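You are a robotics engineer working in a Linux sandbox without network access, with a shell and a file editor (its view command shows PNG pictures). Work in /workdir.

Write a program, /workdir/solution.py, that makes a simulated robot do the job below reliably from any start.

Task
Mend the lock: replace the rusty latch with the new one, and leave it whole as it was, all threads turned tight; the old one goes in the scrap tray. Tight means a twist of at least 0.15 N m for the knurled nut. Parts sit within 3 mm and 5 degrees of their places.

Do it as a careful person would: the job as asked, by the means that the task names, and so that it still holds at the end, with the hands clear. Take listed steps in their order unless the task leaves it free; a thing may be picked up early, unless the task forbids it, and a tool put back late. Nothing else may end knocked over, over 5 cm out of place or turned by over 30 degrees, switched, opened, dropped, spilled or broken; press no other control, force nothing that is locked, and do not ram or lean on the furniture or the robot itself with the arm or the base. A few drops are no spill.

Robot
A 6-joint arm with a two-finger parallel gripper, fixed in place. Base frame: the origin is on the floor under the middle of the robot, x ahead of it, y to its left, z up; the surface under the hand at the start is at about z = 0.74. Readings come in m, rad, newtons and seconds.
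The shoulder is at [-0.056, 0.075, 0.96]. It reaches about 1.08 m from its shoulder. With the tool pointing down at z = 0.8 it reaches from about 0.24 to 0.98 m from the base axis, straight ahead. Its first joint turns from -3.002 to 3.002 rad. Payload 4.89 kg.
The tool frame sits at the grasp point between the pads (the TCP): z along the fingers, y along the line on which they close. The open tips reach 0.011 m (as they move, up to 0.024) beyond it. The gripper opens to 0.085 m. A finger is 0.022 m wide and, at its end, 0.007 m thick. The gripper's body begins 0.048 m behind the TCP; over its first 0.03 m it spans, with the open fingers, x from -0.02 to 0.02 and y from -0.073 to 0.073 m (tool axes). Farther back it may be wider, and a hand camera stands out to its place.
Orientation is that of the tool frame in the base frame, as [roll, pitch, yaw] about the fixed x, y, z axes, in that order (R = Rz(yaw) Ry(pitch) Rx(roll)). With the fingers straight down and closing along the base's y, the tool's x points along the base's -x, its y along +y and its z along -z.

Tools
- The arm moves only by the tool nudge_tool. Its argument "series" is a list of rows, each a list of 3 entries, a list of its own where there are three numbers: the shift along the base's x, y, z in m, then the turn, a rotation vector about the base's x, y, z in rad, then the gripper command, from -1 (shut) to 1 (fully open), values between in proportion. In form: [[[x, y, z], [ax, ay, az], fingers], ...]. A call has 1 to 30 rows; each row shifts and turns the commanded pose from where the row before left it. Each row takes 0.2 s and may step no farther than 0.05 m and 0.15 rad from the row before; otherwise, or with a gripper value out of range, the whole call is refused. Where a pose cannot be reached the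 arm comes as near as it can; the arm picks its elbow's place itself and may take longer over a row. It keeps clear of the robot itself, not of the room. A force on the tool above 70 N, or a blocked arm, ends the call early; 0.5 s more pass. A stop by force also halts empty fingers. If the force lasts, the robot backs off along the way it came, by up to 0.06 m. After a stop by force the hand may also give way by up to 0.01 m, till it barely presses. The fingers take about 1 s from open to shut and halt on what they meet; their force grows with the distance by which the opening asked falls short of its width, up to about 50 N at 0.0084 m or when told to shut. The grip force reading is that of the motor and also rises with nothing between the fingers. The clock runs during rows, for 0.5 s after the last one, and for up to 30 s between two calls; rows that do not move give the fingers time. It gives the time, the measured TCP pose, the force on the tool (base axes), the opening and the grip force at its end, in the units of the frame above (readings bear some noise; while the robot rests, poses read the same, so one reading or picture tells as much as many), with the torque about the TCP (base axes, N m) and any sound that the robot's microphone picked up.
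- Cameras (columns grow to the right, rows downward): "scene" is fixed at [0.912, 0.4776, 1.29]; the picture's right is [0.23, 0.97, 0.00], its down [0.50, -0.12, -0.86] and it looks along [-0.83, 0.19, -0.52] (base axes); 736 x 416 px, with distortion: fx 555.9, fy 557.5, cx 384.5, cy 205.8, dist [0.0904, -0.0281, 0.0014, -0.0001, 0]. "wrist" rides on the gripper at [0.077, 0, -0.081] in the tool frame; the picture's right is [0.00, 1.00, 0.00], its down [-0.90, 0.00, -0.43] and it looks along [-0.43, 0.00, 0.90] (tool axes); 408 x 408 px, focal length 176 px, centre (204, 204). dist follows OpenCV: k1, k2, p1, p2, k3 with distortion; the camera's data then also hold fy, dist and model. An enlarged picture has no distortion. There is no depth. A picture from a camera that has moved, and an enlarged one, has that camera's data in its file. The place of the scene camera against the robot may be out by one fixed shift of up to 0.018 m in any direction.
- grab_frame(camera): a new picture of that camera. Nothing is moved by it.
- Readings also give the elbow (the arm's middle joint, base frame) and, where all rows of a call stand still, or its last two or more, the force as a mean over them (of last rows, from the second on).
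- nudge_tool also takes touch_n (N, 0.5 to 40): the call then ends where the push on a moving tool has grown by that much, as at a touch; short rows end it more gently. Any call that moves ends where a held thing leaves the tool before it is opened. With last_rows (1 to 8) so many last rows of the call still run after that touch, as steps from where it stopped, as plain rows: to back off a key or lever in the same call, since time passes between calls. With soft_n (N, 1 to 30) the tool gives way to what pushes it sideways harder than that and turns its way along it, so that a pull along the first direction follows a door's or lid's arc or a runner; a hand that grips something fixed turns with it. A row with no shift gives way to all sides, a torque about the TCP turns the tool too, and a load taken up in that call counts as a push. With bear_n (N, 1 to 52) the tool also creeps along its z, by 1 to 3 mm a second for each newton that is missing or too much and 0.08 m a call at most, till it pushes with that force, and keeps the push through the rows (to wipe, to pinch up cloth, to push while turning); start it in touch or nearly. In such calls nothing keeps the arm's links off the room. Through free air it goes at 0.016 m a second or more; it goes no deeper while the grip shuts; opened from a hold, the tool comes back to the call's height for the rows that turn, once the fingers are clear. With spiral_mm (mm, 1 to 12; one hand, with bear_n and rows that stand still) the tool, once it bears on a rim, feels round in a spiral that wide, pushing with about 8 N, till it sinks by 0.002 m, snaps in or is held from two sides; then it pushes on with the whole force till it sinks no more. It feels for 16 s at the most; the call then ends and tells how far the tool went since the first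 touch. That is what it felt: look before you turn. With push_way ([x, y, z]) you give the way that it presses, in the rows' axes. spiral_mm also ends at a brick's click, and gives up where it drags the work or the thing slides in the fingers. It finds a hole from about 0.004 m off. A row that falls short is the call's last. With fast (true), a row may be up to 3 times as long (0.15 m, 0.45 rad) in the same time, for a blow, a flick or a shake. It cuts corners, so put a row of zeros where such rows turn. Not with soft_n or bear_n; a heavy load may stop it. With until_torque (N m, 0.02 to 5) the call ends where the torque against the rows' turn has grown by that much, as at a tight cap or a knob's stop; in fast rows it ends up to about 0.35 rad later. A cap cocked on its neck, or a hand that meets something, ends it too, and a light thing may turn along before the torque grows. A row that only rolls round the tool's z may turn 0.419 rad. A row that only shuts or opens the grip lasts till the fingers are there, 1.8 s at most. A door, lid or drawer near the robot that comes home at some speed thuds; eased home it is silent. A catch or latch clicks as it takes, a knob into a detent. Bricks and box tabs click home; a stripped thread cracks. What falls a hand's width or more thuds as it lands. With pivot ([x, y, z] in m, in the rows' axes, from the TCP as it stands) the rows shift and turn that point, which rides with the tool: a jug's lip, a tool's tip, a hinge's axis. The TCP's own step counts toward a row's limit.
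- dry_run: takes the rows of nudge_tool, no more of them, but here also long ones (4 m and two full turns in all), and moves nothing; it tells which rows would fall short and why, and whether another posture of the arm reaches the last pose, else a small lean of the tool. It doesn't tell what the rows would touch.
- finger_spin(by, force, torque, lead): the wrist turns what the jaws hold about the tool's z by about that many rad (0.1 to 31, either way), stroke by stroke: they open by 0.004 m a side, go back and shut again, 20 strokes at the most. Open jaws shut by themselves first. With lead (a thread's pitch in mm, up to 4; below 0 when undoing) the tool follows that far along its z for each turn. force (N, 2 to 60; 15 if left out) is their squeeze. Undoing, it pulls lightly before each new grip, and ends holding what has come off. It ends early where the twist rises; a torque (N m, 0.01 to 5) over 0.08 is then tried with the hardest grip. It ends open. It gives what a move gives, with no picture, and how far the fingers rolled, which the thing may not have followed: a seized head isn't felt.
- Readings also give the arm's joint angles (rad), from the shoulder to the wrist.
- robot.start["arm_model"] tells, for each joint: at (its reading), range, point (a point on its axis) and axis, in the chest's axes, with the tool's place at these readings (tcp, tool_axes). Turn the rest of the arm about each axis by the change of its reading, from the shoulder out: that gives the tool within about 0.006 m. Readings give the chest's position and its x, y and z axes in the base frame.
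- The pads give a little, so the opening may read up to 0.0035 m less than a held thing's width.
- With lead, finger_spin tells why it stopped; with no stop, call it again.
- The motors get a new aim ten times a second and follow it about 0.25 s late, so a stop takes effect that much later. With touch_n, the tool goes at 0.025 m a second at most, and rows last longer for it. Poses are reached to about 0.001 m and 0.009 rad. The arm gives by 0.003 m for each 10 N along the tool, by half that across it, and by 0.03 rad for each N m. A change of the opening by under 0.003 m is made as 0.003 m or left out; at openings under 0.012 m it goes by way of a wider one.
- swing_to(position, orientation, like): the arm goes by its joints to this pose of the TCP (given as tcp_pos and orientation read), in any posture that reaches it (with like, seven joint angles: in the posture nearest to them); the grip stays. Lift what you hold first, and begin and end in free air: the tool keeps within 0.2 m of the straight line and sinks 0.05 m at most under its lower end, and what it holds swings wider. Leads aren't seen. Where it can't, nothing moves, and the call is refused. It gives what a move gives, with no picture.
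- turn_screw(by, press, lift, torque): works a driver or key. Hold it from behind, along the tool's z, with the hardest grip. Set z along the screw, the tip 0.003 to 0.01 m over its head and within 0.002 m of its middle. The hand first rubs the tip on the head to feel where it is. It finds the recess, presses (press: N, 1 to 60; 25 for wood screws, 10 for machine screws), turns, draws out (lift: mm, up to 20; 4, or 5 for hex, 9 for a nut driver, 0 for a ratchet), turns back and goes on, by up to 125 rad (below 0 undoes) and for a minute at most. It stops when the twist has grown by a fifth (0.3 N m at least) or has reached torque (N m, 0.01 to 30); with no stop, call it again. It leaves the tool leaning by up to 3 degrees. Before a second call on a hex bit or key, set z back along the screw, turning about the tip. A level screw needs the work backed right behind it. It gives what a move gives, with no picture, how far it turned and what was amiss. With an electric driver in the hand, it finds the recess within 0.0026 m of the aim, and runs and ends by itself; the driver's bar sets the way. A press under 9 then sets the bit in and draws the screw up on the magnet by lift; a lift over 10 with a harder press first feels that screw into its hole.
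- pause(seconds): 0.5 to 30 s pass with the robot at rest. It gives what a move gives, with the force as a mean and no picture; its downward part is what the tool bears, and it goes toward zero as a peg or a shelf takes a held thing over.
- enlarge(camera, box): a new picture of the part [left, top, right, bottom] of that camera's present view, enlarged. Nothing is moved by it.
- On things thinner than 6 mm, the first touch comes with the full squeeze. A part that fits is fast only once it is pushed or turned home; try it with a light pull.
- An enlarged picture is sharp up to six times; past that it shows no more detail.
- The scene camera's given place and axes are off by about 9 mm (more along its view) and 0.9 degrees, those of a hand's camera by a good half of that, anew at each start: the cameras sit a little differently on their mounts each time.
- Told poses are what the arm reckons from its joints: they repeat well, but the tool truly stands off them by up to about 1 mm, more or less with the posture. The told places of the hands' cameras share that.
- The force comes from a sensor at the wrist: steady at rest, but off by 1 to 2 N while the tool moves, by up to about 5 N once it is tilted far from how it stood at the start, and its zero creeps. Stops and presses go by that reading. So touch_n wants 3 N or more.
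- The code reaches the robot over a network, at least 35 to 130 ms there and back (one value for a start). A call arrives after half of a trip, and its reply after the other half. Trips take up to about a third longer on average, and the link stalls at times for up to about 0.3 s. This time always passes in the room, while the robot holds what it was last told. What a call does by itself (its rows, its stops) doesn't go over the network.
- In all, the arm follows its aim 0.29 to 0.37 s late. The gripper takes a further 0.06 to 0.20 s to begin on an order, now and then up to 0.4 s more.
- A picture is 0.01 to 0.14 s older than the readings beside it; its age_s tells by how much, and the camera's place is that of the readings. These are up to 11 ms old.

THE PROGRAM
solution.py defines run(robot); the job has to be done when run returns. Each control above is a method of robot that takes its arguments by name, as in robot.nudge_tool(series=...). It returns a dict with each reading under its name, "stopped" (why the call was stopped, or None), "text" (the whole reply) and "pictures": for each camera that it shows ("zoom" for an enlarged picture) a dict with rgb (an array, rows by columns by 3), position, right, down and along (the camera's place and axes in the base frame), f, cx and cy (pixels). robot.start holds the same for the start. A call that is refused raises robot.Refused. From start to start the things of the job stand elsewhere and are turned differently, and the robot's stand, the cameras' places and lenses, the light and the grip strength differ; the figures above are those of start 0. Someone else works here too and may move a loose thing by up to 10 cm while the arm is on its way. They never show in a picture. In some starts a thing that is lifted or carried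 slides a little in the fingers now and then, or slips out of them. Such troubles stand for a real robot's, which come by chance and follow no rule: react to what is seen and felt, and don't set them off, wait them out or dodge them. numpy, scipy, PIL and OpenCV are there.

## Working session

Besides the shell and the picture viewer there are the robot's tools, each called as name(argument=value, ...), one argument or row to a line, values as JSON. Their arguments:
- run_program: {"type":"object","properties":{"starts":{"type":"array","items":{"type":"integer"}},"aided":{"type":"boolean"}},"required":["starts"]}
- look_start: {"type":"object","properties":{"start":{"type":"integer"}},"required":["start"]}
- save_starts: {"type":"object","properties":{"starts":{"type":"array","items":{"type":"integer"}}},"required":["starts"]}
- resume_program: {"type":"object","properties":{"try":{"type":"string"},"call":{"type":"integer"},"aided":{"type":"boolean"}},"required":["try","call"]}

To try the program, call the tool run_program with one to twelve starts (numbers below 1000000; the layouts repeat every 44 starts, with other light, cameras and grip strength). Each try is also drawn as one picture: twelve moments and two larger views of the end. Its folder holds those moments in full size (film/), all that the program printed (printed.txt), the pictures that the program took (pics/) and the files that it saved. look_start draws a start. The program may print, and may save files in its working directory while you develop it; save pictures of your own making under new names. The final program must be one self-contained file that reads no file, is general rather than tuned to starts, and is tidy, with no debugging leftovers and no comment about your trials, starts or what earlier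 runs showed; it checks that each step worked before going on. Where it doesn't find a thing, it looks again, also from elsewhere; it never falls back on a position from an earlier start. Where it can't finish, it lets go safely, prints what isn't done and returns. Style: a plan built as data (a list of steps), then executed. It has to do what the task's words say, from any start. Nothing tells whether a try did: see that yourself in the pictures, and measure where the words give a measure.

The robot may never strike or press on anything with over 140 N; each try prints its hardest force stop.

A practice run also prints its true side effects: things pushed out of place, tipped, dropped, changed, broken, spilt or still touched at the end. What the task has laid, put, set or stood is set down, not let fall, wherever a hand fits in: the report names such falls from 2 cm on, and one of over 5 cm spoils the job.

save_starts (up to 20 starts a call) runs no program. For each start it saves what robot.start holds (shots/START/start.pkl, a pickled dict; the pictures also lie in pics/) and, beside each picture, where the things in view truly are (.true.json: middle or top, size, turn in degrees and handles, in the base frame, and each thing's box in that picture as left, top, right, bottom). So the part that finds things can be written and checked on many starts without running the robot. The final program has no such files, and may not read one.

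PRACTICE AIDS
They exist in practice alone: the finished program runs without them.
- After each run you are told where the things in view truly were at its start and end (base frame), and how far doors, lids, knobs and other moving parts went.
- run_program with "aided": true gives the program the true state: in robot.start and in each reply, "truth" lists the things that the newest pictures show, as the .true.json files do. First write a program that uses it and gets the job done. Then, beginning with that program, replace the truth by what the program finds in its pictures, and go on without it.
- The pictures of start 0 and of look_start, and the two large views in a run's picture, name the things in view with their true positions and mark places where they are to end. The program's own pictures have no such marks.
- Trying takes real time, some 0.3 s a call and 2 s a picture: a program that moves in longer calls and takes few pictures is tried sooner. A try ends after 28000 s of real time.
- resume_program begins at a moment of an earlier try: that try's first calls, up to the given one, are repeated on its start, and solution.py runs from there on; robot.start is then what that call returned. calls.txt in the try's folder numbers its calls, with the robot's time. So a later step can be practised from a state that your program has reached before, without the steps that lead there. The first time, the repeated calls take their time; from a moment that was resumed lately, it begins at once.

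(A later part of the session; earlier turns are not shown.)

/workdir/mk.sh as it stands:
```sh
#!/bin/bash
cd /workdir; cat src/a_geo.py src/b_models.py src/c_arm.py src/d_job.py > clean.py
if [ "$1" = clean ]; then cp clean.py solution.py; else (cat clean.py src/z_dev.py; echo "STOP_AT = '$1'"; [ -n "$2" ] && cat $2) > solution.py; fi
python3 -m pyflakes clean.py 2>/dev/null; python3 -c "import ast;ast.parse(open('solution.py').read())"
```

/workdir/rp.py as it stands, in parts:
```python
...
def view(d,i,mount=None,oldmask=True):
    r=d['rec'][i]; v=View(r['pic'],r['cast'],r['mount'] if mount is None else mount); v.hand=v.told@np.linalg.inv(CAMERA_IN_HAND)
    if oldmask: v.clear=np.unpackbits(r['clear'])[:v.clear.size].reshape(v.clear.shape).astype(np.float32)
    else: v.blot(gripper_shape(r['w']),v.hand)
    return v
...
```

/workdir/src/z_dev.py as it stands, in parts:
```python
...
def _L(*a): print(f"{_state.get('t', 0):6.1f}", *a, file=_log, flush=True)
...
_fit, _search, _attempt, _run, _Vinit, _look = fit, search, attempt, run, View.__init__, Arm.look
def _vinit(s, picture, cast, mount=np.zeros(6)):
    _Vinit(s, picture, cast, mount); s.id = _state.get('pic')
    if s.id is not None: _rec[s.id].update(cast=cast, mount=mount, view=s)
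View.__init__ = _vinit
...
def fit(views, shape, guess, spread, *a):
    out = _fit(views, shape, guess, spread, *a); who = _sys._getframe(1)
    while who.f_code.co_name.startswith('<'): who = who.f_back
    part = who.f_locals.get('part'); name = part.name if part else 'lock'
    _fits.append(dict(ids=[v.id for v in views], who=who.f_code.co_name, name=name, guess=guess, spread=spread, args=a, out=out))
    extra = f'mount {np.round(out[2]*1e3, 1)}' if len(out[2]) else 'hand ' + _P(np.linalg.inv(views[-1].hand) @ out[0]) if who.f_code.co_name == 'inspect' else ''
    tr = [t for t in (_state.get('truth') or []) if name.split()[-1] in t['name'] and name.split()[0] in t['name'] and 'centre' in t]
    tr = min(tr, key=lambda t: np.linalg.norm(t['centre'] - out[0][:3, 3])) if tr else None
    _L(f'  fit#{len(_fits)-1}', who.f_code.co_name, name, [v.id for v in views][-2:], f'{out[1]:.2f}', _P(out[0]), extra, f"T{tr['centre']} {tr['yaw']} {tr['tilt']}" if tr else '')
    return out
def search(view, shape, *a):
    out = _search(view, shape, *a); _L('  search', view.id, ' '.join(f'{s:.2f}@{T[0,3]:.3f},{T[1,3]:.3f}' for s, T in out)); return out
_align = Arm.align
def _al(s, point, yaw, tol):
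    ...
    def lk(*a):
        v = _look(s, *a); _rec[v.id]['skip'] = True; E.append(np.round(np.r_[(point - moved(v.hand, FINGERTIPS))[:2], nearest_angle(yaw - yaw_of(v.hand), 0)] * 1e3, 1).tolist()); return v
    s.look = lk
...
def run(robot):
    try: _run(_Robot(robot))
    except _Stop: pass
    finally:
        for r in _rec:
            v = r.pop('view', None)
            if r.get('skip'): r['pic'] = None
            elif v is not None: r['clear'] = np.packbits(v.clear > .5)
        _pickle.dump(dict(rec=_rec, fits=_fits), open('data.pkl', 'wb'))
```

run_program(
  starts=[0,3,8,14,26,29,30,34,37,38,39,42],
  aided=true,
)

```text
start 0: the program ran to its end; ended at 1292 s after 310 calls; force stops 0; side effects: none; picture: runs/020_start0/film.png
truly, at the start (base frame, m): new latch middle [0.25, 0.624, 0.748], turned -95.0 degrees; lock cover middle [0.405, 0.7, 0.794], turned 0.0 degrees; knurled nut middle [0.358, 0.672, 0.791], turned 0.0 degrees; knurled nut middle [0.449, 0.697, 0.791], turned 0.0 degrees; rusty latch middle [0.426, 0.719, 0.769], turned 0.0 degrees; scrap tray top [0.054, 0.583, 0.744], turned -46.0 degrees; scrap tray middle [0.054, 0.583, 0.751], turned -46.0 degrees
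truly, at the end (base frame, m): new latch middle [0.426, 0.719, 0.769], turned 0.0 degrees; lock cover middle [0.404, 0.7, 0.794], turned 0.0 degrees; knurled nut middle [0.358, 0.672, 0.791], turned 126.0 degrees; knurled nut middle [0.449, 0.697, 0.791], turned 124.0 degrees; rusty latch middle [0.055, 0.582, 0.752], turned 134.0 degrees; scrap tray top [0.054, 0.583, 0.744], turned -46.0 degrees; shank middle [0.603, 0.69, 0.779], turned 0.0 degrees; leather sole middle [0.655, 0.799, 0.779], turned 0.0 degrees; parts board middle [0.655, 0.74, 0.767], turned 0.0 degrees; cork filler middle [0.709, 0.691, 0.762], turned 0.0 degrees; leaflet middle [0.186, 0.936, 0.873], turned 20.0 degrees; toe plate middle [0.769, 0.691, 0.762], turned 0.0 degrees
The lock is mended and the rusty latch is in the scrap tray.

start 3: the program did not end by itself; ended at 732 s after 199 calls; force stops 0; side effects: new latch is still touched; picture: runs/020_start3/film.png
truly, at the start (base frame, m): new latch middle [0.1, 0.555, 0.748], turned -13.0 degrees; lock cover middle [0.455, 0.65, 0.794], turned 0.0 degrees; knurled nut middle [0.408, 0.622, 0.791], turned 0.0 degrees; knurled nut middle [0.499, 0.647, 0.791], turned 0.0 degrees; rusty latch middle [0.476, 0.669, 0.769], turned 0.0 degrees; scrap tray top [0.269, 0.604, 0.744], turned -125.0 degrees
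truly, at the end (base frame, m): new latch middle [0.025, 0.519, 0.773], turned -15.0 degrees; lock cover middle [0.36, 0.398, 0.752], turned 0.0 degrees; knurled nut middle [0.4, 0.522, 0.746], turned 108.0 degrees; knurled nut middle [0.487, 0.522, 0.746], turned -64.0 degrees; rusty latch middle [0.27, 0.603, 0.752], turned 55.0 degrees; scrap tray top [0.269, 0.604, 0.744], turned -125.0 degrees; scrap tray middle [0.269, 0.604, 0.751], turned -125.0 degrees; folded blue shorts middle [-0.285, 0.787, 0.764], turned 1.0 degrees; folded blue shorts middle [-0.288, 0.78, 0.748], turned -1.0 degrees; leaflet middle [0.33, 0.857, 0.873], turned 2.0 degrees
Trouble while trying to fit the new latch: the fingers did not close on the new latch

start 8: the simulator could not run this start; take another

start 14: the simulator could not run this start; take another

start 26: the simulator could not run this start; take another

start 29: the simulator could not run this start; take another

start 30: the simulator could not run this start; take another

start 34: the program ran to its end; ended at 1356 s after 333 calls; force stops 0; side effects: none; picture: runs/020_start34/film.png
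truly, at the start (base frame, m): new latch middle [0.415, 0.485, 0.748], turned 11.0 degrees; lock cover middle [0.711, 0.209, 0.794], turned -45.0 degrees; knurled nut middle [0.658, 0.222, 0.791], turned -45.0 degrees; knurled nut middle [0.74, 0.175, 0.791], turned -45.0 degrees; rusty latch middle [0.739, 0.208, 0.769], turned -45.0 degrees; scrap tray top [0.497, 0.214, 0.744], turned -161.0 degrees; scrap tray middle [0.497, 0.214, 0.751], turned -161.0 degrees; leaflet middle [0.711, 0.494, 0.873], turned -48.0 degrees; shank middle [0.843, 0.062, 0.779], turned -45.0 degrees
truly, at the end (base frame, m): new latch middle [0.738, 0.208, 0.769], turned -45.0 degrees; lock cover middle [0.71, 0.209, 0.794], turned -45.0 degrees; knurled nut middle [0.658, 0.222, 0.791], turned 88.0 degrees; knurled nut middle [0.74, 0.175, 0.791], turned 70.0 degrees; rusty latch middle [0.498, 0.213, 0.752], turned 19.0 degrees; scrap tray top [0.497, 0.214, 0.744], turned -161.0 degrees; shank middle [0.843, 0.062, 0.779], turned -45.0 degrees; leather sole middle [0.957, 0.102, 0.779], turned -45.0 degrees; parts board middle [0.916, 0.06, 0.767], turned -45.0 degrees; cork filler middle [0.919, -0.012, 0.762], turned -45.0 degrees; leaflet middle [0.711, 0.494, 0.873], turned -48.0 degrees; scrap tray middle [0.497, 0.214, 0.751], turned -161.0 degrees; toe plate middle [0.961, -0.055, 0.762], turned -45.0 degrees
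Trouble while trying to lift the cover off: it left the fingers
The lock is mended and the rusty latch is in the scrap tray.

start 37: the simulator could not run this start; take another

start 38: the program ran to its end; ended at 1377 s after 354 calls; force stops 0; side effects: none; picture: runs/020_start38/film.png
truly, at the start (base frame, m): new latch middle [0.246, 0.573, 0.748], turned -177.0 degrees; lock cover middle [0.455, 0.7, 0.794], turned 0.0 degrees; knurled nut middle [0.408, 0.672, 0.791], turned 0.0 degrees; knurled nut middle [0.499, 0.697, 0.791], turned 0.0 degrees; rusty latch middle [0.476, 0.719, 0.769], turned 0.0 degrees; scrap tray top [0.258, 0.72, 0.744], turned -165.0 degrees; scrap tray middle [0.258, 0.72, 0.751], turned -165.0 degrees
truly, at the end (base frame, m): new latch middle [0.475, 0.719, 0.769], turned 0.0 degrees; lock cover middle [0.456, 0.699, 0.794], turned 0.0 degrees; knurled nut middle [0.408, 0.672, 0.791], turned -28.0 degrees; knurled nut middle [0.499, 0.697, 0.791], turned 20.0 degrees; rusty latch middle [0.258, 0.72, 0.752], turned 15.0 degrees; scrap tray top [0.258, 0.72, 0.744], turned -165.0 degrees; shank middle [0.653, 0.69, 0.779], turned 0.0 degrees; leather sole middle [0.705, 0.799, 0.779], turned 0.0 degrees; parts board middle [0.705, 0.74, 0.767], turned 0.0 degrees; cork filler middle [0.759, 0.691, 0.762], turned 0.0 degrees; scrap tray middle [0.258, 0.72, 0.751], turned -165.0 degrees; toe plate middle [0.819, 0.691, 0.762], turned 0.0 degrees; leaflet middle [0.176, 0.919, 0.873], turned -2.0 degrees
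Trouble while trying to unscrew the second nut and lay it aside: it left the fingers
Trouble while trying to screw the first nut tight: the fingers did not close on the nut
The lock is mended and the rusty latch is in the scrap tray.

start 39: the program ran to its end; ended at 1317 s after 288 calls; force stops 0; side effects: none; picture: runs/020_start39/film.png
truly, at the start (base frame, m): new latch middle [0.778, 0.497, 0.748], turned -133.0 degrees; lock cover middle [0.817, 0.315, 0.794], turned -45.0 degrees; knurled nut middle [0.764, 0.328, 0.791], turned -45.0 degrees; knurled nut middle [0.846, 0.282, 0.791], turned -45.0 degrees; rusty latch middle [0.845, 0.314, 0.769], turned -45.0 degrees; scrap tray top [0.485, 0.57, 0.744], turned 29.0 degrees
truly, at the end (base frame, m): new latch middle [0.844, 0.314, 0.769], turned -44.0 degrees; lock cover middle [0.817, 0.315, 0.794], turned -45.0 degrees; knurled nut middle [0.764, 0.328, 0.791], turned 97.0 degrees; knurled nut middle [0.846, 0.282, 0.791], turned 80.0 degrees; shank middle [0.949, 0.168, 0.779], turned -45.0 degrees; leather sole middle [1.063, 0.208, 0.779], turned -45.0 degrees; parts board middle [1.022, 0.166, 0.767], turned -45.0 degrees; cork filler middle [1.025, 0.094, 0.762], turned -45.0 degrees; leaflet middle [0.921, 0.624, 0.873], turned -42.0 degrees; toe plate middle [1.068, 0.051, 0.762], turned -45.0 degrees
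The lock is mended and the rusty latch is in the scrap tray.

start 42: the program did not end by itself; ended at 566 s after 161 calls; force stops 0; side effects: none; picture: runs/020_start42/film.png
truly, at the start (base frame, m): new latch middle [0.303, 0.495, 0.748], turned 4.0 degrees; lock cover middle [0.505, 0.65, 0.794], turned 0.0 degrees; knurled nut middle [0.458, 0.622, 0.791], turned 0.0 degrees; knurled nut middle [0.549, 0.647, 0.791], turned 0.0 degrees; scrap tray top [0.172, 0.643, 0.744], turned 54.0 degrees
truly, at the end (base frame, m): new latch middle [0.303, 0.495, 0.748], turned 4.0 degrees; lock cover middle [0.563, 0.478, 0.752], turned 0.0 degrees; knurled nut middle [0.442, 0.525, 0.746], turned -65.0 degrees; knurled nut middle [0.374, 0.581, 0.746], turned -44.0 degrees; rusty latch middle [0.17, 0.64, 0.752], turned 55.0 degrees; scrap tray top [0.172, 0.643, 0.744], turned 54.0 degrees; scrap tray middle [0.172, 0.643, 0.751], turned 54.0 degrees; leaflet middle [0.355, 0.902, 0.873], turned -12.0 degrees
```

```bash
cd /workdir; ls runs | grep 020; for s in 3 42; do echo == $s; ls runs/020_start$s; cat runs/020_start$s/printed.txt | tail -5; tail -4 runs/020_start$s/calls.txt | cut -c1-200; sed 's/nudge_tool //; s/ F \[[^]]*\]//' runs/020_start$s/log.txt | cut -c1-190 | tail -22; done; nproc; free -g; df -h /workdir | tail -1
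```

```text
020_start0
020_start14
020_start26
020_start29
020_start3
020_start30
020_start34
020_start37
020_start38
020_start39
020_start42
020_start8
== 3
calls.txt
film
film.png
log.txt
pics
printed.txt
solution.py
Trouble while trying to fit the new latch: the fingers did not close on the new latch
196 723.8 s grab_frame
197 727.0 s nudge_tool
198 729.6 s nudge_tool
199 732.4 s nudge_tool
 574.2   fit#24 locate scrap tray [44, 45] 0.98 (270.6 603.8 739.9 | -0.3 0.0 55.2)  T[0.269, 0.604, 0.751] -125.0 0
 577.2   fit#25 inspect rusty latch [46] 1.00 (272.5 604.2 811.2 | -0.4 -1.0 55.5) hand (-5.0 0.4 -26.9 | 0.1 -1.1 0.4) T[0.271, 0.603, 0.82] 55.0 1
 584.7     149 [273.7 607.9 771.3] w 0.0101 stopped in row 25: the force on the tool changed by as much as was ask 
 594.4   fit#26 locate rusty latch [47, 48] 0.97 (271.2 603.3 743.9 | 0.6 -0.3 54.9)  T[0.27, 0.603, 0.752] 55.0 0
 598.7   fit#27 locate scrap tray [49, 50] 0.96 (270.6 604.1 739.8 | -0.1 -0.3 55.2)  T[0.269, 0.604, 0.751] -125.0 0
 598.7 STEP fit the new latch call 160 cpu 36
 666.3   fit#28 locate new latch [51, 52] 0.91 (100.9 555.1 739.3 | -0.7 0.1 -12.3)  T[0.1, 0.555, 0.748] -13.0 0
 675.0     167 [106.5 554.5 792.3] w 0.0252  
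 676.7   align [[-0.8, -0.2, 0.2], [0.7, 0.2, 0.4]]
 680.4     171 [105.5 554.  765.7] w 0.0252  
 681.9 TROUBLE the fingers did not close on the new latch
 693.4   fit#29 locate new latch [55, 56] 0.02 (102.2 555.3 739.9 | -0.8 0.9 -12.1)  T[0.025, 0.519, 0.748] -15.0 0
 702.3   search 57 0.89@0.029,0.519 0.52@0.003,0.525 0.50@0.063,0.505
 702.3   search 57 0.74@0.039,0.517 0.50@0.073,0.511 0.45@0.009,0.525
 702.3   search 57 0.57@0.053,0.515 0.49@0.019,0.525 0.48@0.083,0.509
 702.3   fit#30 spot new latch [58] 0.93 (25.7 518.1 737.6 | -1.5 0.4 -14.7)  T[0.025, 0.519, 0.748] -15.0 0
 702.3   fit#31 spot new latch [58] 0.39 (23.4 519.2 739.8 | 1.4 2.2 165.2)  T[0.025, 0.519, 0.748] -15.0 0
 705.9   fit#32 confirm new latch [58, 59] 0.88 (26.1 518.3 738.9 | -1.4 -0.2 -14.8)  T[0.025, 0.519, 0.748] -15.0 0
 714.6   fit#33 locate new latch [60, 61] 0.89 (25.9 519.4 738.7 | 0.1 0.3 -14.6)  T[0.025, 0.519, 0.748] -15.0 0
 723.4     195 [ 30.8 518.1 790.4] w 0.0245  
 723.4   align [[0.2, -0.3, -0.9]]
 727.0     197 [ 30.5 517.8 765.3] w 0.0245  
== 42
calls.txt
film
film.png
log.txt
pics
printed.txt
solution.py
158 564.4 s nudge_tool
159 564.5 s enlarge
160 565.7 s nudge_tool
161 565.8 s enlarge
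 470.3     91 [373.6 580.8 766.9] w 0.0216 stopped in row 23: the force on the tool changed by as much as was ask 
 483.0   fit#19 locate nut [30, 31] 1.00 (373.7 579.8 739.5 | 0.9 0.1 177.6)  T[0.374, 0.581, 0.746] -44.0 0
 483.0 STEP lift the cover off call 98 cpu 6
 487.7   fit#20 locate cover [32, 33] 0.93 (504.8 649.0 782.2 | 0.2 0.1 -0.1)  T[0.505, 0.65, 0.794] 0.0 0
 492.4     105 [498.7 642.9 838.1] w 0.0413  
 493.5   align [[2.7, 0.4, -3.8], [-0.7, 0.3, 4.9]]
 496.6     109 [501.5 643.3 811.6] w 0.0413  
 499.5     111 [501.8 643.2 823.3] w 0.026  
 503.4   fit#21 inspect cover [36] 0.99 (563.6 477.2 805.7 | -0.2 2.8 3.3) hand (5.1 6.1 -31.3 | 0.0 2.7 3.8) T[0.565, 0.478, 0.817] 4.0 3
 510.1     116 [557.9 471.1 772.7] w 0.026 stopped in row 23: the force on the tool changed by as much as was ask 
 518.0   fit#22 locate cover [37, 38] 0.96 (562.6 476.6 740.3 | 0.2 -0.1 0.4)  T[0.563, 0.478, 0.752] 0.0 0
 518.0 STEP put the rusty latch in the scrap tray call 123 cpu 6
 522.1   fit#23 locate rusty latch [39, 40] 0.96 (525.5 667.9 760.8 | 0.6 -0.3 0.0)  T[0.526, 0.669, 0.769] 0.0 0
 528.1     130 [530.6 667.  814. ] w 0.0149  
 530.4   align [[2.4, 0.6, -2.2], [0.7, -0.1, -2.5], [-0.1, -0.5, -2.4]]
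 533.5     136 [533.9 667.2 787.3] w 0.0149  
 537.0     138 [533.8 668.  811.5] w 0.01  
 545.4   fit#24 locate scrap tray [44, 45] 0.99 (171.7 641.7 739.2 | -0.5 -0.1 54.4)  T[0.172, 0.643, 0.751] 54.0 0
 547.6   fit#25 inspect rusty latch [46] 1.00 (171.0 641.3 813.1 | 0.6 -0.4 54.6) hand (-6.1 -0.1 -24.0 | 0.4 -0.3 -0.2) T[0.171, 0.642, 0.821] 55.0 0
 553.7     149 [175.6 647.9 771.1] w 0.01 stopped in row 22: the force on the tool changed by as much as was ask 
 555.2     150 [175.1 646.8 770.2] w 0.01 stopped in row 4: the force on the tool changed by as much as was aske 
 563.1   fit#26 locate rusty latch [47, 48] 0.95 (170.1 639.2 743.3 | 1.1 0.4 54.5)  T[0.17, 0.64, 0.752] 55.0 0
2
               total        used        free      shared  buff/cache   available
Mem:               3           0           3           0           0           3
Swap:              0           0           0
/dev/vda        252G  2.2G   79G   3% /
```

```bash
cd /workdir && for s in 0 34 38 39; do echo == $s; sed 's/nudge_tool //' runs/020_start$s/log.txt | grep -E "tighten|finger_spin.*twist|TROUBLE|hand clear" | cut -c1-230; done
```

```text
== 0
1043.4     248 finger_spin [357.5 671.9 812.6] w 0.0316 F [-0.4, -0.5, -0.2] the twist at the wrist rose to the torque asked for ['fingers rolled: 2.251']
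1061.1   tighten 0.32 [0.06, 0.21, 0.12, 0.11, 0.05, -0.02, -0.11, 0.05, 0.2, 0.26, 0.31] grip 49.9 F [0.2, 0.3, 0.5]
1257.0     290 finger_spin [447.8 697.5 812.7] w 0.0316 F [-0.3, -0.7, 0.1] the twist at the wrist rose to the torque asked for ['fingers rolled: 2.251']
1274.4   tighten 0.30 [0.07, 0.17, 0.13, 0.09, 0.1, 0.01, -0.03, 0.09, 0.22, 0.26, 0.32] grip 49.8 F [-0.2, -0.6, 0.2]
1287.4 STEP get the hand clear call 309 cpu 141
== 34
 619.4 TROUBLE it left the fingers
1098.0     272 finger_spin [657.9 221.6 813.8] w 0.0315 F [0.6, 0.4, 0.4] the twist at the wrist rose to the torque asked for ['fingers rolled: 2.199']
1117.5   tighten 0.34 [0.0, 0.26, 0.15, 0.17, 0.14, 0.04, 0.03, 0.06, 0.22, 0.26, 0.35] grip 36.3 F [-1.0, 0.0, 1.8]
1319.8     314 finger_spin [739.5 175.6 814.4] w 0.0315 F [-0.1, 0.2, 0.3] the twist at the wrist rose to the torque asked for ['fingers rolled: 2.199']
1337.2   tighten 0.29 [0.03, 0.24, 0.13, 0.09, 0.09, 0.04, -0.02, 0.09, 0.21, 0.3] grip 36.1 F [-0.5, 0.9, 1.0]
1351.2 STEP get the hand clear call 332 cpu 134
== 38
 484.5 TROUBLE it left the fingers
 905.2 TROUBLE the fingers did not close on the nut
1120.2     295 finger_spin [407.2 672.4 814. ] w 0.0316 F [0.4, -0.2, -0.2] the twist at the wrist rose to the torque asked for ['fingers rolled: 5.323']
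1146.8   tighten 0.25 [0.03, 0.24, 0.22, 0.2, 0.15, 0.1, 0.04, 0.12, 0.18, 0.25, 0.24, 0.24, 0.27, 0.21, 0.13, 0.15] grip 34.8 F [0.9, 0.8, -0.4]
1355.5     342 finger_spin [498.5 698.1 812.8] w 0.0333 F [0.6, -0.5, -0.6] the twist at the wrist rose to the torque asked for ['fingers rolled: 3.159']
1361.6   tighten 0.32 [-0.01, 0.28, 0.34] grip 34.5 F [0.9, -0.7, -0.1]
1371.5 STEP get the hand clear call 353 cpu 141
== 39
1076.0     236 finger_spin [763.8 329.1 809.7] w 0.0323 F [0.0, -0.1, -0.9] the twist at the wrist rose to the torque asked for ['fingers rolled: 2.251']
1082.5   tighten 0.32 [-0.02, 0.22, 0.29] grip 34.8 F [-1.8, -1.4, 1.5]
1279.0     268 finger_spin [846.  281.8 811.7] w 0.0317 F [0.5, -0.5, 0.2] the twist at the wrist rose to the torque asked for ['fingers rolled: 2.234']
1297.8   tighten 0.32 [-0.04, 0.13, 0.11, 0.13, 0.03, 0.01, -0.09, 0.06, 0.15, 0.22, 0.27] grip 34.7 F [1.0, 0.1, -0.1]
1311.6 STEP get the hand clear call 287 cpu 137
```

```bash
cd /workdir && dmesg 2>/dev/null | grep -iE "oom|killed" | tail -10 | cut -c1-200; for s in 8 14 26 29 30 37; do echo == $s $(ls runs/020_start$s) ; grep -E "STEP|TROUBLE" runs/020_start$s/log.txt | tail -2; done
```

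```text
== 8 log.txt pics printed.txt solution.py
  60.7 STEP unscrew the first nut and lay it aside call 41 cpu 5
 274.7 STEP unscrew the second nut and lay it aside call 68 cpu 6
== 14 log.txt pics printed.txt solution.py
 672.3 STEP fit the new latch call 158 cpu 71
 756.1 STEP put the cover back call 191 cpu 89
== 26 log.txt pics printed.txt solution.py
 281.5 STEP unscrew the second nut and lay it aside call 68 cpu 6
 518.3 STEP lift the cover off call 94 cpu 37
== 29 log.txt pics printed.txt solution.py
 704.1 STEP fit the new latch call 160 cpu 91
 724.5 TROUBLE the fingers did not close on the new latch
== 30 log.txt pics printed.txt solution.py
 685.0 STEP fit the new latch call 189 cpu 71
 777.4 STEP put the cover back call 219 cpu 89
== 37 log.txt pics printed.txt solution.py
 648.6 STEP fit the new latch call 156 cpu 72
 734.5 STEP put the cover back call 189 cpu 92
```

```bash
cd /workdir && sed 's/nudge_tool //; s/ F \[[^]]*\]//' runs/020_start34/log.txt | cut -c1-170 | grep -B6 -A12 TROUBLE; echo =====;  sed 's/nudge_tool //; s/ F \[[^]]*\]//' runs/020_start38/log.txt | cut -c1-170 | grep -B5 -A12 TROUBLE
```

```text
 602.8     101 [701.7 208.  836.9] w 0.0411  
 602.8   align [[0.4, 0.5, 2.3]]
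 606.4     103 [702.1 207.9 812.3] w 0.0411  
 610.0     105 [701.8 208.  823.7] w 0.0261  
 615.4   fit#21 inspect cover [33] 0.98 (529.9 15.8 808.7 | -0.0 0.1 -45.0) hand (5.6 6.0 -30.1 | -0.2 0.1 0.2) T[0.53, 0.016, 0.821] -45.0 0
 619.4     110 [522.5  15.1 812. ] w 0.0 stopped in row 7: the held thing left the tool; the commanded pose is  
 619.4 TROUBLE it left the fingers
 622.2     111 pause [522.5  15.1 811.9] w 0.0  
 633.5   fit#22 locate cover [34, 35] 0.98 (532.2 14.5 740.1 | -0.1 0.1 -44.7)  T[0.532, 0.015, 0.752] -45.0 0
 642.0     122 [524.1  14.7 796. ] w 0.0411  
 642.0   align [[-0.5, -0.0, -0.4]]
 645.9     124 [524.5  14.8 770.1] w 0.0411  
 649.5     126 [524.1  14.8 781.6] w 0.0261  
 655.2   fit#23 inspect cover [37] 0.98 (531.0 15.6 808.3 | -0.5 0.4 -45.1) hand (5.4 6.0 -30.1 | -0.3 0.2 -0.1) T[0.531, 0.016, 0.82] -45.0 0
 692.5     131 [522.7  15.5 770.2] w 0.0261 stopped in row 24: the force on the tool changed by as much as was ask 
 702.4   fit#24 locate cover [38, 39] 0.97 (530.9 15.5 740.2 | -0.1 0.0 -45.1)  T[0.531, 0.016, 0.752] -45.0 0
 702.4 STEP put the rusty latch in the scrap tray call 138 cpu 87
 708.6   fit#25 locate rusty latch [40, 41] 0.96 (738.6 206.6 760.6 | 0.4 0.1 -45.0)  T[0.739, 0.208, 0.769] -45.0 0
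 716.3     145 [741.9 202.3 813.7] w 0.0147  
=====
 372.8     81 finger_spin [498.4 697.7 812.6] w 0.0326  ['fingers rolled: -15.184']
 448.1     82 finger_spin [498.9 698.5 816.6] w 0.0326  ['fingers rolled: -15.708']
 479.2     83 finger_spin [498.5 698.2 822.4] w 0.0221 it has come off its thread and is still held ['fingers rolled: -6.283']
 481.4     85 [498.4 698.1 831.1] w 0.0221  
 484.5     87 [483.3 584.1 838.5] w 0.0 stopped in row 6: the held thing left the tool; the commanded pose is  
 484.5 TROUBLE it left the fingers
 487.1     88 pause [483.3 584.2 838.5] w 0.0  
 499.2   fit#18 locate nut [29, 30] 0.00 (483.2 584.5 741.4 | -0.1 0.0 174.8)  T[0.4, 0.576, 0.746] 103.0 0
 504.1   search 31 0.80@0.491,0.450 0.43@0.615,0.696 0.38@0.433,0.652
 504.1   search 31 0.82@0.487,0.460 0.49@0.407,0.572 0.46@0.437,0.642
 504.1   search 31 0.82@0.483,0.472 0.51@0.441,0.630 0.50@0.415,0.570
 504.1   fit#19 spot nut [32] 0.74 (486.7 460.4 759.6 | 4.1 1.9 0.1)  T[0.488, 0.451, 0.746] -13.0 0
 505.8   fit#20 confirm nut [32, 33] 0.98 (489.6 451.1 741.0 | 1.5 0.0 0.0)  T[0.488, 0.451, 0.746] -13.0 0
 511.8   fit#21 locate nut [34, 35] 0.98 (488.2 450.5 739.8 | 0.2 0.8 0.1)  T[0.488, 0.451, 0.746] -13.0 0
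 520.2     110 [489.2 450.2 792.2] w 0.0367  
 521.9   align [[-0.7, 0.8, -4.2], [0.1, -0.0, -3.8]]
 525.6     114 [488.  451.3 765. ] w 0.0367  
 528.9     116 [487.9 451.3 774.5] w 0.0221  
--
 886.0 STEP screw the first nut tight call 248 cpu 140
 891.7   fit#38 locate nut [77, 78] 1.00 (400.1 575.5 740.3 | 0.8 -0.0 175.4)  T[0.4, 0.576, 0.746] 103.0 0
 900.0     255 [399.9 576.1 792.5] w 0.0364  
 900.0   align [[-0.2, 0.5, 0.6]]
 903.5     257 [400.5 576.4 766.6] w 0.0364  
 905.2 TROUBLE the fingers did not close on the nut
 916.6   fit#39 locate nut [80, 81] 0.00 (400.6 576.3 741.6 | 0.8 -0.1 175.4)  T[0.487, 0.571, 0.746] -7.0 0
 922.5   search 82 0.95@0.330,0.627 0.45@0.480,0.653 0.41@0.436,0.651
 922.5   search 82 0.91@0.336,0.619 0.54@0.468,0.641 0.51@0.432,0.641
 922.5   search 82 0.73@0.340,0.609 0.67@0.456,0.631 0.61@0.428,0.629
 922.5   fit#40 spot nut [83] 1.00 (330.3 628.9 736.8 | -0.7 -0.7 0.0)  T[0.331, 0.629, 0.746] 102.0 0
 924.9   fit#41 confirm nut [83, 84] 1.00 (330.7 628.2 738.4 | -1.2 -1.3 0.0)  T[0.331, 0.629, 0.746] 102.0 0
 930.9   fit#42 locate nut [85, 86] 0.98 (331.4 628.9 739.0 | -0.2 -0.5 0.0)  T[0.331, 0.629, 0.746] 102.0 0
 939.6     281 [331.1 629.2 790.7] w 0.0364  
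 939.6   align [[-0.2, 0.2, -0.1]]
 943.1     283 [331.1 628.9 765.3] w 0.0364  
 946.4     285 [331.1 628.8 774. ] w 0.0211  
 951.1   fit#43 inspect nut [88] 1.00 (408.5 671.4 812.9 | -0.2 0.4 59.0) hand (0.6 0.1 -25.3 | 0.0 0.6 -0.0) T[0.409, 0.671, 0.82] 98.0 0
```

```bash
cd /workdir && python3 - <<'E'
def sub(fn,a,b):
    s=open(fn).read(); assert s.count(a)==1,(fn,a,s.count(a)); open(fn,'w').write(s.replace(a,b))
Z='src/z_dev.py'
sub(Z,"update(cast=cast, mount=mount, view=s)","update(cast=cast, mount=mount)")
sub(Z,"    out = _fit(views, shape, guess, spread, *a); who","    for v in views: _rec[v.id]['clear'] = np.packbits(v.clear > .5)\n    out = _fit(views, shape, guess, spread, *a); who")
sub(Z,"    out = _search(view, shape, *a);","    _rec[view.id]['clear'] = np.packbits(view.clear > .5)\n    out = _search(view, shape, *a);")
sub(Z,"_rec[v.id]['skip'] = True;","_rec[v.id]['pic'] = None;")
sub(Z,"""        for r in _rec:
            v = r.pop('view', None)
            if r.get('skip'): r['pic'] = None
            elif v is not None: r['clear'] = np.packbits(v.clear > .5)
""","""        import resource; _L('maxrss MB', resource.getrusage(resource.RUSAGE_SELF).ru_maxrss // 1024)
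""")
sub('rp.py',"if oldmask:","if oldmask and 'clear' in r:")
E
./mk.sh; du -sh runs/020_start0 runs/020_start0/*
```

```text
54M	runs/020_start0
```

run_program(
  starts=[3,8,14,26,29,30,37,42],
  aided=true,
)

```text
start 3: the program ran to its end; ended at 1532 s after 799 calls; force stops 0; side effects: none; picture: runs/021_start3/film.png
truly, at the start (base frame, m): new latch middle [0.1, 0.555, 0.748], turned -13.0 degrees; lock cover middle [0.455, 0.65, 0.794], turned 0.0 degrees; knurled nut middle [0.408, 0.622, 0.791], turned 0.0 degrees; knurled nut middle [0.499, 0.647, 0.791], turned 0.0 degrees; rusty latch middle [0.476, 0.669, 0.769], turned 0.0 degrees; scrap tray top [0.269, 0.604, 0.744], turned -125.0 degrees
truly, at the end (base frame, m): new latch middle [0.476, 0.669, 0.769], turned 0.0 degrees; lock cover middle [0.456, 0.651, 0.794], turned 0.0 degrees; knurled nut middle [0.307, 0.369, 0.746], turned 18.0 degrees; knurled nut middle [0.504, 0.511, 0.746], turned -52.0 degrees; rusty latch middle [0.27, 0.604, 0.752], turned 55.0 degrees; scrap tray top [0.269, 0.604, 0.744], turned -125.0 degrees; scrap tray middle [0.269, 0.604, 0.751], turned -125.0 degrees
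Trouble while trying to lift the cover off: it left the fingers
Trouble while trying to lift the cover off: the fingers did not close on the cover
Trouble while trying to lift the cover off: the fingers did not close on the cover
Trouble while trying to lift the cover off: the fingers did not close on the cover
Trouble while trying to lift the cover off: the fingers did not close on the cover
Trouble while trying to fit the new latch: it left the fingers
Trouble while trying to screw the first nut tight: the nut does not go into its place
Trouble while trying to screw the first nut tight: the nut does not go into its place
Trouble while trying to screw the first nut tight: the nut does not go into its place
Trouble while trying to screw the first nut tight: the nut does not go into its place
Trouble while trying to screw the first nut tight: the nut does not go into its place
Trouble while trying to screw the first nut tight: no place for the nut was found on the bench
Trouble while trying to get the hand clear: no place for the nut was found on the bench
Trouble while trying to get the hand clear: no place for the nut was found on the bench
Trouble while trying to get the hand clear: it left the fingers
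Not done: screw the first nut tight; screw the second nut tight.

start 8: the program ran to its end; ended at 1112 s after 329 calls; force stops 0; side effects: none; picture: runs/021_start8/film.png
truly, at the start (base frame, m): new latch middle [0.253, 0.832, 0.748], turned -114.0 degrees; lock cover middle [0.405, 0.8, 0.794], turned 0.0 degrees; knurled nut middle [0.358, 0.772, 0.791], turned 0.0 degrees; knurled nut middle [0.449, 0.797, 0.791], turned 0.0 degrees; scrap tray top [0.249, 0.706, 0.744], turned -178.0 degrees; scrap tray middle [0.249, 0.706, 0.751], turned -178.0 degrees
truly, at the end (base frame, m): new latch middle [0.426, 0.819, 0.769], turned -1.0 degrees; lock cover middle [0.405, 0.8, 0.794], turned 0.0 degrees; knurled nut middle [0.358, 0.772, 0.791], turned -34.0 degrees; knurled nut middle [0.449, 0.797, 0.791], turned -50.0 degrees; rusty latch middle [0.249, 0.706, 0.752], turned 3.0 degrees; scrap tray top [0.249, 0.706, 0.744], turned -178.0 degrees; shank middle [0.603, 0.79, 0.779], turned 0.0 degrees; leather sole middle [0.655, 0.899, 0.779], turned 0.0 degrees; parts board middle [0.655, 0.84, 0.767], turned 0.0 degrees; scrap tray middle [0.249, 0.706, 0.751], turned -178.0 degrees; cork filler middle [0.709, 0.791, 0.762], turned 0.0 degrees; toe plate middle [0.769, 0.791, 0.762], turned 0.0 degrees; leaflet middle [0.14, 1.073, 0.873], turned 11.0 degrees
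Trouble while trying to lift the cover off: it left the fingers
The lock is mended and the rusty latch is in the scrap tray.

start 14: the program ran to its end; ended at 1109 s after 306 calls; force stops 0; side effects: none; picture: runs/021_start14/film.png
truly, at the start (base frame, m): new latch middle [0.338, 0.776, 0.748], turned 56.0 degrees; lock cover middle [0.455, 0.65, 0.794], turned 0.0 degrees; knurled nut middle [0.408, 0.622, 0.791], turned 0.0 degrees; knurled nut middle [0.499, 0.647, 0.791], turned 0.0 degrees; rusty latch middle [0.476, 0.669, 0.769], turned 0.0 degrees; scrap tray top [0.168, 0.649, 0.744], turned -130.0 degrees; scrap tray middle [0.168, 0.649, 0.751], turned -130.0 degrees
truly, at the end (base frame, m): new latch middle [0.476, 0.669, 0.769], turned 0.0 degrees; lock cover middle [0.455, 0.65, 0.794], turned 0.0 degrees; knurled nut middle [0.408, 0.622, 0.791], turned 132.0 degrees; knurled nut middle [0.499, 0.647, 0.791], turned -35.0 degrees; rusty latch middle [0.169, 0.649, 0.752], turned 50.0 degrees; scrap tray top [0.168, 0.649, 0.744], turned -130.0 degrees; shank middle [0.653, 0.64, 0.779], turned 0.0 degrees; leather sole middle [0.705, 0.749, 0.779], turned 0.0 degrees; parts board middle [0.705, 0.69, 0.767], turned 0.0 degrees; cork filler middle [0.759, 0.641, 0.762], turned 0.0 degrees; toe plate middle [0.819, 0.641, 0.762], turned 0.0 degrees; scrap tray middle [0.168, 0.649, 0.751], turned -130.0 degrees
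The lock is mended and the rusty latch is in the scrap tray.

start 26: the program ran to its end; ended at 1130 s after 324 calls; force stops 0; side effects: none; picture: runs/021_start26/film.png
truly, at the start (base frame, m): new latch middle [0.119, 0.666, 0.748], turned 101.0 degrees; lock cover middle [0.405, 0.8, 0.794], turned 0.0 degrees; knurled nut middle [0.358, 0.772, 0.791], turned 0.0 degrees; knurled nut middle [0.449, 0.797, 0.791], turned 0.0 degrees; rusty latch middle [0.426, 0.819, 0.769], turned 0.0 degrees; scrap tray top [0.166, 0.843, 0.744], turned 121.0 degrees
truly, at the end (base frame, m): new latch middle [0.426, 0.819, 0.769], turned 0.0 degrees; lock cover middle [0.406, 0.8, 0.794], turned 0.0 degrees; knurled nut middle [0.358, 0.772, 0.791], turned -40.0 degrees; knurled nut middle [0.449, 0.797, 0.791], turned 135.0 degrees; rusty latch middle [0.166, 0.843, 0.752], turned 121.0 degrees; scrap tray top [0.166, 0.843, 0.744], turned 121.0 degrees; shank middle [0.603, 0.79, 0.779], turned 0.0 degrees; leather sole middle [0.655, 0.899, 0.779], turned 0.0 degrees; parts board middle [0.655, 0.84, 0.767], turned 0.0 degrees; cork filler middle [0.709, 0.791, 0.762], turned 0.0 degrees; leaflet middle [0.323, 1.081, 0.873], turned 2.0 degrees; scrap tray middle [0.166, 0.843, 0.751], turned 121.0 degrees; toe plate middle [0.769, 0.791, 0.762], turned 0.0 degrees
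Trouble while trying to screw the first nut tight: the fingers did not close on the nut
The lock is mended and the rusty latch is in the scrap tray.

start 29: the program ran to its end; ended at 2453 s after 555 calls; force stops 0; side effects: none; picture: runs/021_start29/film.png
truly, at the start (base frame, m): new latch middle [0.28, 0.793, 0.748], turned 17.0 degrees; lock cover middle [0.455, 0.8, 0.794], turned 0.0 degrees; knurled nut middle [0.408, 0.772, 0.791], turned 0.0 degrees; knurled nut middle [0.499, 0.797, 0.791], turned 0.0 degrees; rusty latch middle [0.476, 0.819, 0.769], turned 0.0 degrees; scrap tray top [0.11, 0.835, 0.744], turned 0.0 degrees
truly, at the end (base frame, m): new latch middle [0.476, 0.819, 0.769], turned 0.0 degrees; lock cover middle [0.455, 0.8, 0.794], turned 0.0 degrees; knurled nut middle [0.408, 0.772, 0.791], turned -37.0 degrees; knurled nut middle [0.499, 0.797, 0.791], turned 14.0 degrees; shank middle [0.653, 0.79, 0.779], turned 0.0 degrees; leather sole middle [0.705, 0.899, 0.779], turned 0.0 degrees; parts board middle [0.705, 0.84, 0.767], turned 0.0 degrees; cork filler middle [0.759, 0.791, 0.762], turned 0.0 degrees; toe plate middle [0.819, 0.791, 0.762], turned 0.0 degrees; leaflet middle [0.199, 1.068, 0.873], turned -5.0 degrees; scrap tray middle [0.11, 0.835, 0.751], turned 0.0 degrees
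Trouble while trying to unscrew the second nut and lay it aside: the nut does not come off
Trouble while trying to unscrew the second nut and lay it aside: the nut does not come off
Trouble while trying to unscrew the second nut and lay it aside: the nut does not come off
Trouble while trying to unscrew the second nut and lay it aside: the nut does not come off
Trouble while trying to fit the new latch: the new latch is not in its seat
Trouble while trying to fit the new latch: the new latch is not in its seat
The lock is mended and the rusty latch is in the scrap tray.

start 30: the program ran to its end; ended at 1108 s after 323 calls; force stops 0; side effects: none; picture: runs/021_start30/film.png
truly, at the start (base frame, m): new latch middle [0.198, 0.712, 0.748], turned -143.0 degrees; lock cover middle [0.505, 0.7, 0.794], turned 0.0 degrees; knurled nut middle [0.458, 0.672, 0.791], turned 0.0 degrees; knurled nut middle [0.549, 0.697, 0.791], turned 0.0 degrees; rusty latch middle [0.526, 0.719, 0.769], turned 0.0 degrees; scrap tray top [0.358, 0.582, 0.744], turned 98.0 degrees
truly, at the end (base frame, m): new latch middle [0.526, 0.719, 0.769], turned 1.0 degrees; lock cover middle [0.505, 0.701, 0.794], turned 0.0 degrees; knurled nut middle [0.458, 0.672, 0.791], turned -21.0 degrees; knurled nut middle [0.549, 0.697, 0.791], turned -30.0 degrees; rusty latch middle [0.358, 0.581, 0.752], turned 98.0 degrees; scrap tray top [0.358, 0.582, 0.744], turned 98.0 degrees; shank middle [0.703, 0.69, 0.779], turned 0.0 degrees; leather sole middle [0.755, 0.799, 0.779], turned 0.0 degrees; parts board middle [0.755, 0.74, 0.767], turned 0.0 degrees; scrap tray middle [0.358, 0.582, 0.751], turned 98.0 degrees; cork filler middle [0.809, 0.691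, 0.762], turned 0.0 degrees; toe plate middle [0.869, 0.691, 0.762], turned 0.0 degrees; leaflet middle [0.241, 0.918, 0.873], turned -4.0 degrees
Trouble while trying to fit the new latch: it left the fingers
The lock is mended and the rusty latch is in the scrap tray.

start 37: the program ran to its end; ended at 1135 s after 336 calls; force stops 0; side effects: none; picture: runs/021_start37/film.png
truly, at the start (base frame, m): new latch middle [0.112, 0.609, 0.748], turned 47.0 degrees; lock cover middle [0.505, 0.65, 0.794], turned 0.0 degrees; knurled nut middle [0.458, 0.622, 0.791], turned 0.0 degrees; knurled nut middle [0.549, 0.647, 0.791], turned 0.0 degrees; rusty latch middle [0.526, 0.669, 0.769], turned 0.0 degrees; scrap tray top [0.331, 0.6, 0.744], turned 76.0 degrees
truly, at the end (base frame, m): new latch middle [0.525, 0.669, 0.769], turned 0.0 degrees; lock cover middle [0.505, 0.65, 0.794], turned 0.0 degrees; knurled nut middle [0.458, 0.622, 0.791], turned -26.0 degrees; knurled nut middle [0.549, 0.647, 0.791], turned -31.0 degrees; rusty latch middle [0.332, 0.599, 0.752], turned 76.0 degrees; scrap tray top [0.331, 0.6, 0.744], turned 76.0 degrees; shank middle [0.703, 0.64, 0.779], turned 0.0 degrees; leather sole middle [0.755, 0.749, 0.779], turned 0.0 degrees; leaflet middle [0.374, 0.889, 0.873], turned 5.0 degrees; parts board middle [0.755, 0.69, 0.767], turned 0.0 degrees; scrap tray middle [0.331, 0.6, 0.751], turned 76.0 degrees; cork filler middle [0.809, 0.641, 0.762], turned 0.0 degrees; toe plate middle [0.869, 0.641, 0.762], turned 0.0 degrees
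Trouble while trying to put the cover back: it left the fingers
The lock is mended and the rusty latch is in the scrap tray.

start 42: the program ran to its end; ended at 1097 s after 355 calls; force stops 0; side effects: none; picture: runs/021_start42/film.png
truly, at the start (base frame, m): new latch middle [0.303, 0.495, 0.748], turned 4.0 degrees; lock cover middle [0.505, 0.65, 0.794], turned 0.0 degrees; knurled nut middle [0.458, 0.622, 0.791], turned 0.0 degrees; knurled nut middle [0.549, 0.647, 0.791], turned 0.0 degrees; scrap tray top [0.172, 0.643, 0.744], turned 54.0 degrees
truly, at the end (base frame, m): new latch middle [0.525, 0.669, 0.769], turned 0.0 degrees; lock cover middle [0.504, 0.65, 0.794], turned 0.0 degrees; knurled nut middle [0.458, 0.622, 0.791], turned -21.0 degrees; knurled nut middle [0.549, 0.647, 0.791], turned -40.0 degrees; rusty latch middle [0.17, 0.64, 0.752], turned 54.0 degrees; scrap tray top [0.172, 0.643, 0.744], turned 54.0 degrees; shank middle [0.703, 0.64, 0.779], turned 0.0 degrees; leather sole middle [0.755, 0.749, 0.779], turned 0.0 degrees; parts board middle [0.755, 0.69, 0.767], turned 0.0 degrees; cork filler middle [0.809, 0.641, 0.762], turned 0.0 degrees; leaflet middle [0.355, 0.902, 0.873], turned -12.0 degrees; toe plate middle [0.869, 0.641, 0.762], turned 0.0 degrees
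The lock is mended and the rusty latch is in the scrap tray.
```

```bash
cd /workdir; cat > lg.sh <<'E'
#!/bin/bash
# lg.sh run start from_t to_t
sed 's/nudge_tool //; s/ F \[[^]]*\]//; s/stopped in row \([0-9]*\): the force on the tool changed.*/TOUCH\1/; s/stopped in row \([0-9]*\): the held thing left.*/LEFT\1/' /workdir/runs/$(printf %03d $1)_start$2/log.txt | awk -v a=${3:-0} -v b=${4:-99999} '$1>=a && $1<=b' | sed 's/^ *//; s/  */ /g' | cut -c1-${W:-160}
E
chmod +x lg.sh; tail -1 runs/021_start3/log.txt; ./lg.sh 21 3 | grep -E "STEP|TROUBLE"; ./lg.sh 21 3 490 680
```

```text
1531.8 maxrss MB 192
0.0 STEP find the lock call 0 cpu 1
11.7 STEP calibrate the wrist camera call 7 cpu 4
39.5 STEP find the new latch and the scrap tray call 24 cpu 5
62.0 STEP unscrew the first nut and lay it aside call 41 cpu 6
291.5 STEP unscrew the second nut and lay it aside call 68 cpu 7
505.5 STEP lift the cover off call 96 cpu 7
525.7 TROUBLE it left the fingers
563.0 TROUBLE the fingers did not close on the cover
585.0 TROUBLE the fingers did not close on the cover
607.4 TROUBLE the fingers did not close on the cover
629.6 TROUBLE the fingers did not close on the cover
670.3 STEP put the rusty latch in the scrap tray call 212 cpu 8
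718.7 STEP fit the new latch call 247 cpu 9
741.9 TROUBLE it left the fingers
800.5 STEP put the cover back call 295 cpu 9
844.4 STEP screw the first nut tight call 330 cpu 9
961.1 TROUBLE the nut does not go into its place
1042.6 TROUBLE the nut does not go into its place
1123.6 TROUBLE the nut does not go into its place
1204.2 TROUBLE the nut does not go into its place
1285.4 TROUBLE the nut does not go into its place
1399.5 STEP get the hand clear call 735 cpu 12
1446.5 TROUBLE no place for the nut was found on the bench
1496.5 TROUBLE no place for the nut was found on the bench
1523.0 TROUBLE it left the fingers
492.2 89 [487.7 521.9 769.5] w 0.022 TOUCH23
505.5 fit#19 locate nut [29, 30] 1.00 (488.8 522.1 739.2 | 0.0 0.2 166.6) T[0.487, 0.522, 0.746] -64.0 0
505.5 STEP lift the cover off call 96 cpu 7
510.0 fit#20 locate cover [31, 32] 0.90 (456.6 649.6 782.4 | 0.5 0.0 -0.1) T[0.455, 0.65, 0.794] 0.0 0
514.9 103 [451.1 643.9 838.1] w 0.0409 
516.1 align [[-1.0, -0.5, 0.5], [0.3, 0.1, 0.6]]
519.3 107 [449.6 643.2 811. ] w 0.0409 
522.4 109 [449.7 643.8 822.8] w 0.0259 
525.7 111 [374.9 500. 838.4] w 0.0 LEFT6
525.7 TROUBLE it left the fingers
528.3 112 pause [374.9 500.1 838.5] w 0.0 
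535.1 fit#21 locate cover [35, 36] 0.06 (375.9 498.0 739.9 | -0.9 1.8 -2.9) T[0.422, 0.552, 0.764] -1.0 16
542.2 search 37 0.73@0.427,0.554 0.41@0.511,0.630 0.35@0.387,0.604
542.2 search 37 0.67@0.421,0.544 0.42@0.399,0.542 0.38@0.493,0.612
542.2 search 37 0.58@0.409,0.538 0.35@0.471,0.592 0.31@0.409,0.516
542.2 fit#22 spot cover [38] 0.91 (423.9 555.3 752.4 | 16.7 0.1 -0.9) T[0.422, 0.552, 0.764] -1.0 16
542.2 fit#23 spot cover [38] 0.75 (423.9 555.3 752.6 | -16.4 -0.4 179.2) T[0.422, 0.552, 0.764] -1.0 16
544.2 fit#24 confirm cover [38, 39] 0.92 (423.7 555.5 752.0 | 17.0 -0.6 -1.3) T[0.422, 0.552, 0.764] -1.0 16
550.3 fit#25 locate cover [40, 41] 0.94 (423.3 555.5 752.6 | 16.5 -0.4 -1.0) T[0.422, 0.552, 0.764] -1.0 16
557.0 134 [417.1 541.9 804.4] w 0.0409 
558.2 align [[-0.9, -0.4, 2.3], [0.5, 0.2, 2.0]]
561.5 138 [415.8 541.2 781.3] w 0.0409 TOUCH11
563.0 TROUBLE the fingers did not close on the cover
572.5 fit#26 locate cover [44, 45] 0.93 (423.5 551.0 751.6 | 15.4 -0.4 -0.6) T[0.422, 0.548, 0.763] -1.0 15
579.0 150 [417.8 537.6 804.8] w 0.0409 
580.2 align [[-1.1, -0.5, 1.3], [0.3, 0.1, 1.0]]
583.5 154 [416.2 537.2 780.6] w 0.0409 TOUCH12
585.0 TROUBLE the fingers did not close on the cover
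595.0 fit#27 locate cover [48, 49] 0.94 (423.6 547.0 751.3 | 14.7 -0.4 -0.3) T[0.422, 0.544, 0.762] 0.0 15
601.5 166 [417.4 535. 804.3] w 0.0409 
602.7 align [[-0.8, -1.4, 6.1], [-0.1, 0.6, -3.2]]
605.9 170 [416.7 533.6 779.7] w 0.0409 
607.4 TROUBLE the fingers did not close on the cover
618.5 fit#28 locate cover [52, 53] 0.90 (422.8 542.3 750.2 | 13.4 -0.1 -1.2) T[0.422, 0.54, 0.761] -1.0 13
625.2 182 [416.2 529.5 802.7] w 0.0416 
625.2 align [[-0.4, 0.4, -1.4]]
628.3 184 [416.6 529.9 778.3] w 0.0416 
629.6 TROUBLE the fingers did not close on the cover
639.0 fit#29 locate cover [55, 56] 0.93 (423.1 538.9 749.5 | 12.7 -0.1 -0.4) T[0.422, 0.537, 0.761] 0.0 12
645.7 196 [416.7 527.1 802.2] w 0.0409 
645.7 align [[0.0, -0.6, 1.4]]
648.7 198 [416.4 526.8 778. ] w 0.0409 
651.7 200 [416.5 527.5 790.1] w 0.0259 
656.4 fit#30 inspect cover [58] 0.39 (348.5 409.5 806.4 | 12.9 -0.7 1.8) hand (5.6 12.8 -31.5 | 12.6 -0.7 1.8) 
660.6 204 [342.8 396.4 777. ] w 0.0259 TOUCH18
662.0 205 [342.8 396.4 777. ] w 0.0259 TOUCH4
670.3 fit#31 locate cover [59, 60] 0.93 (349.4 402.9 740.2 | -0.0 -0.1 0.4) 
670.3 STEP put the rusty latch in the scrap tray call 212 cpu 8
675.8 fit#32 locate rusty latch [61, 62] 0.94 (477.3 668.8 760.9 | 0.8 -0.1 0.0) 
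```

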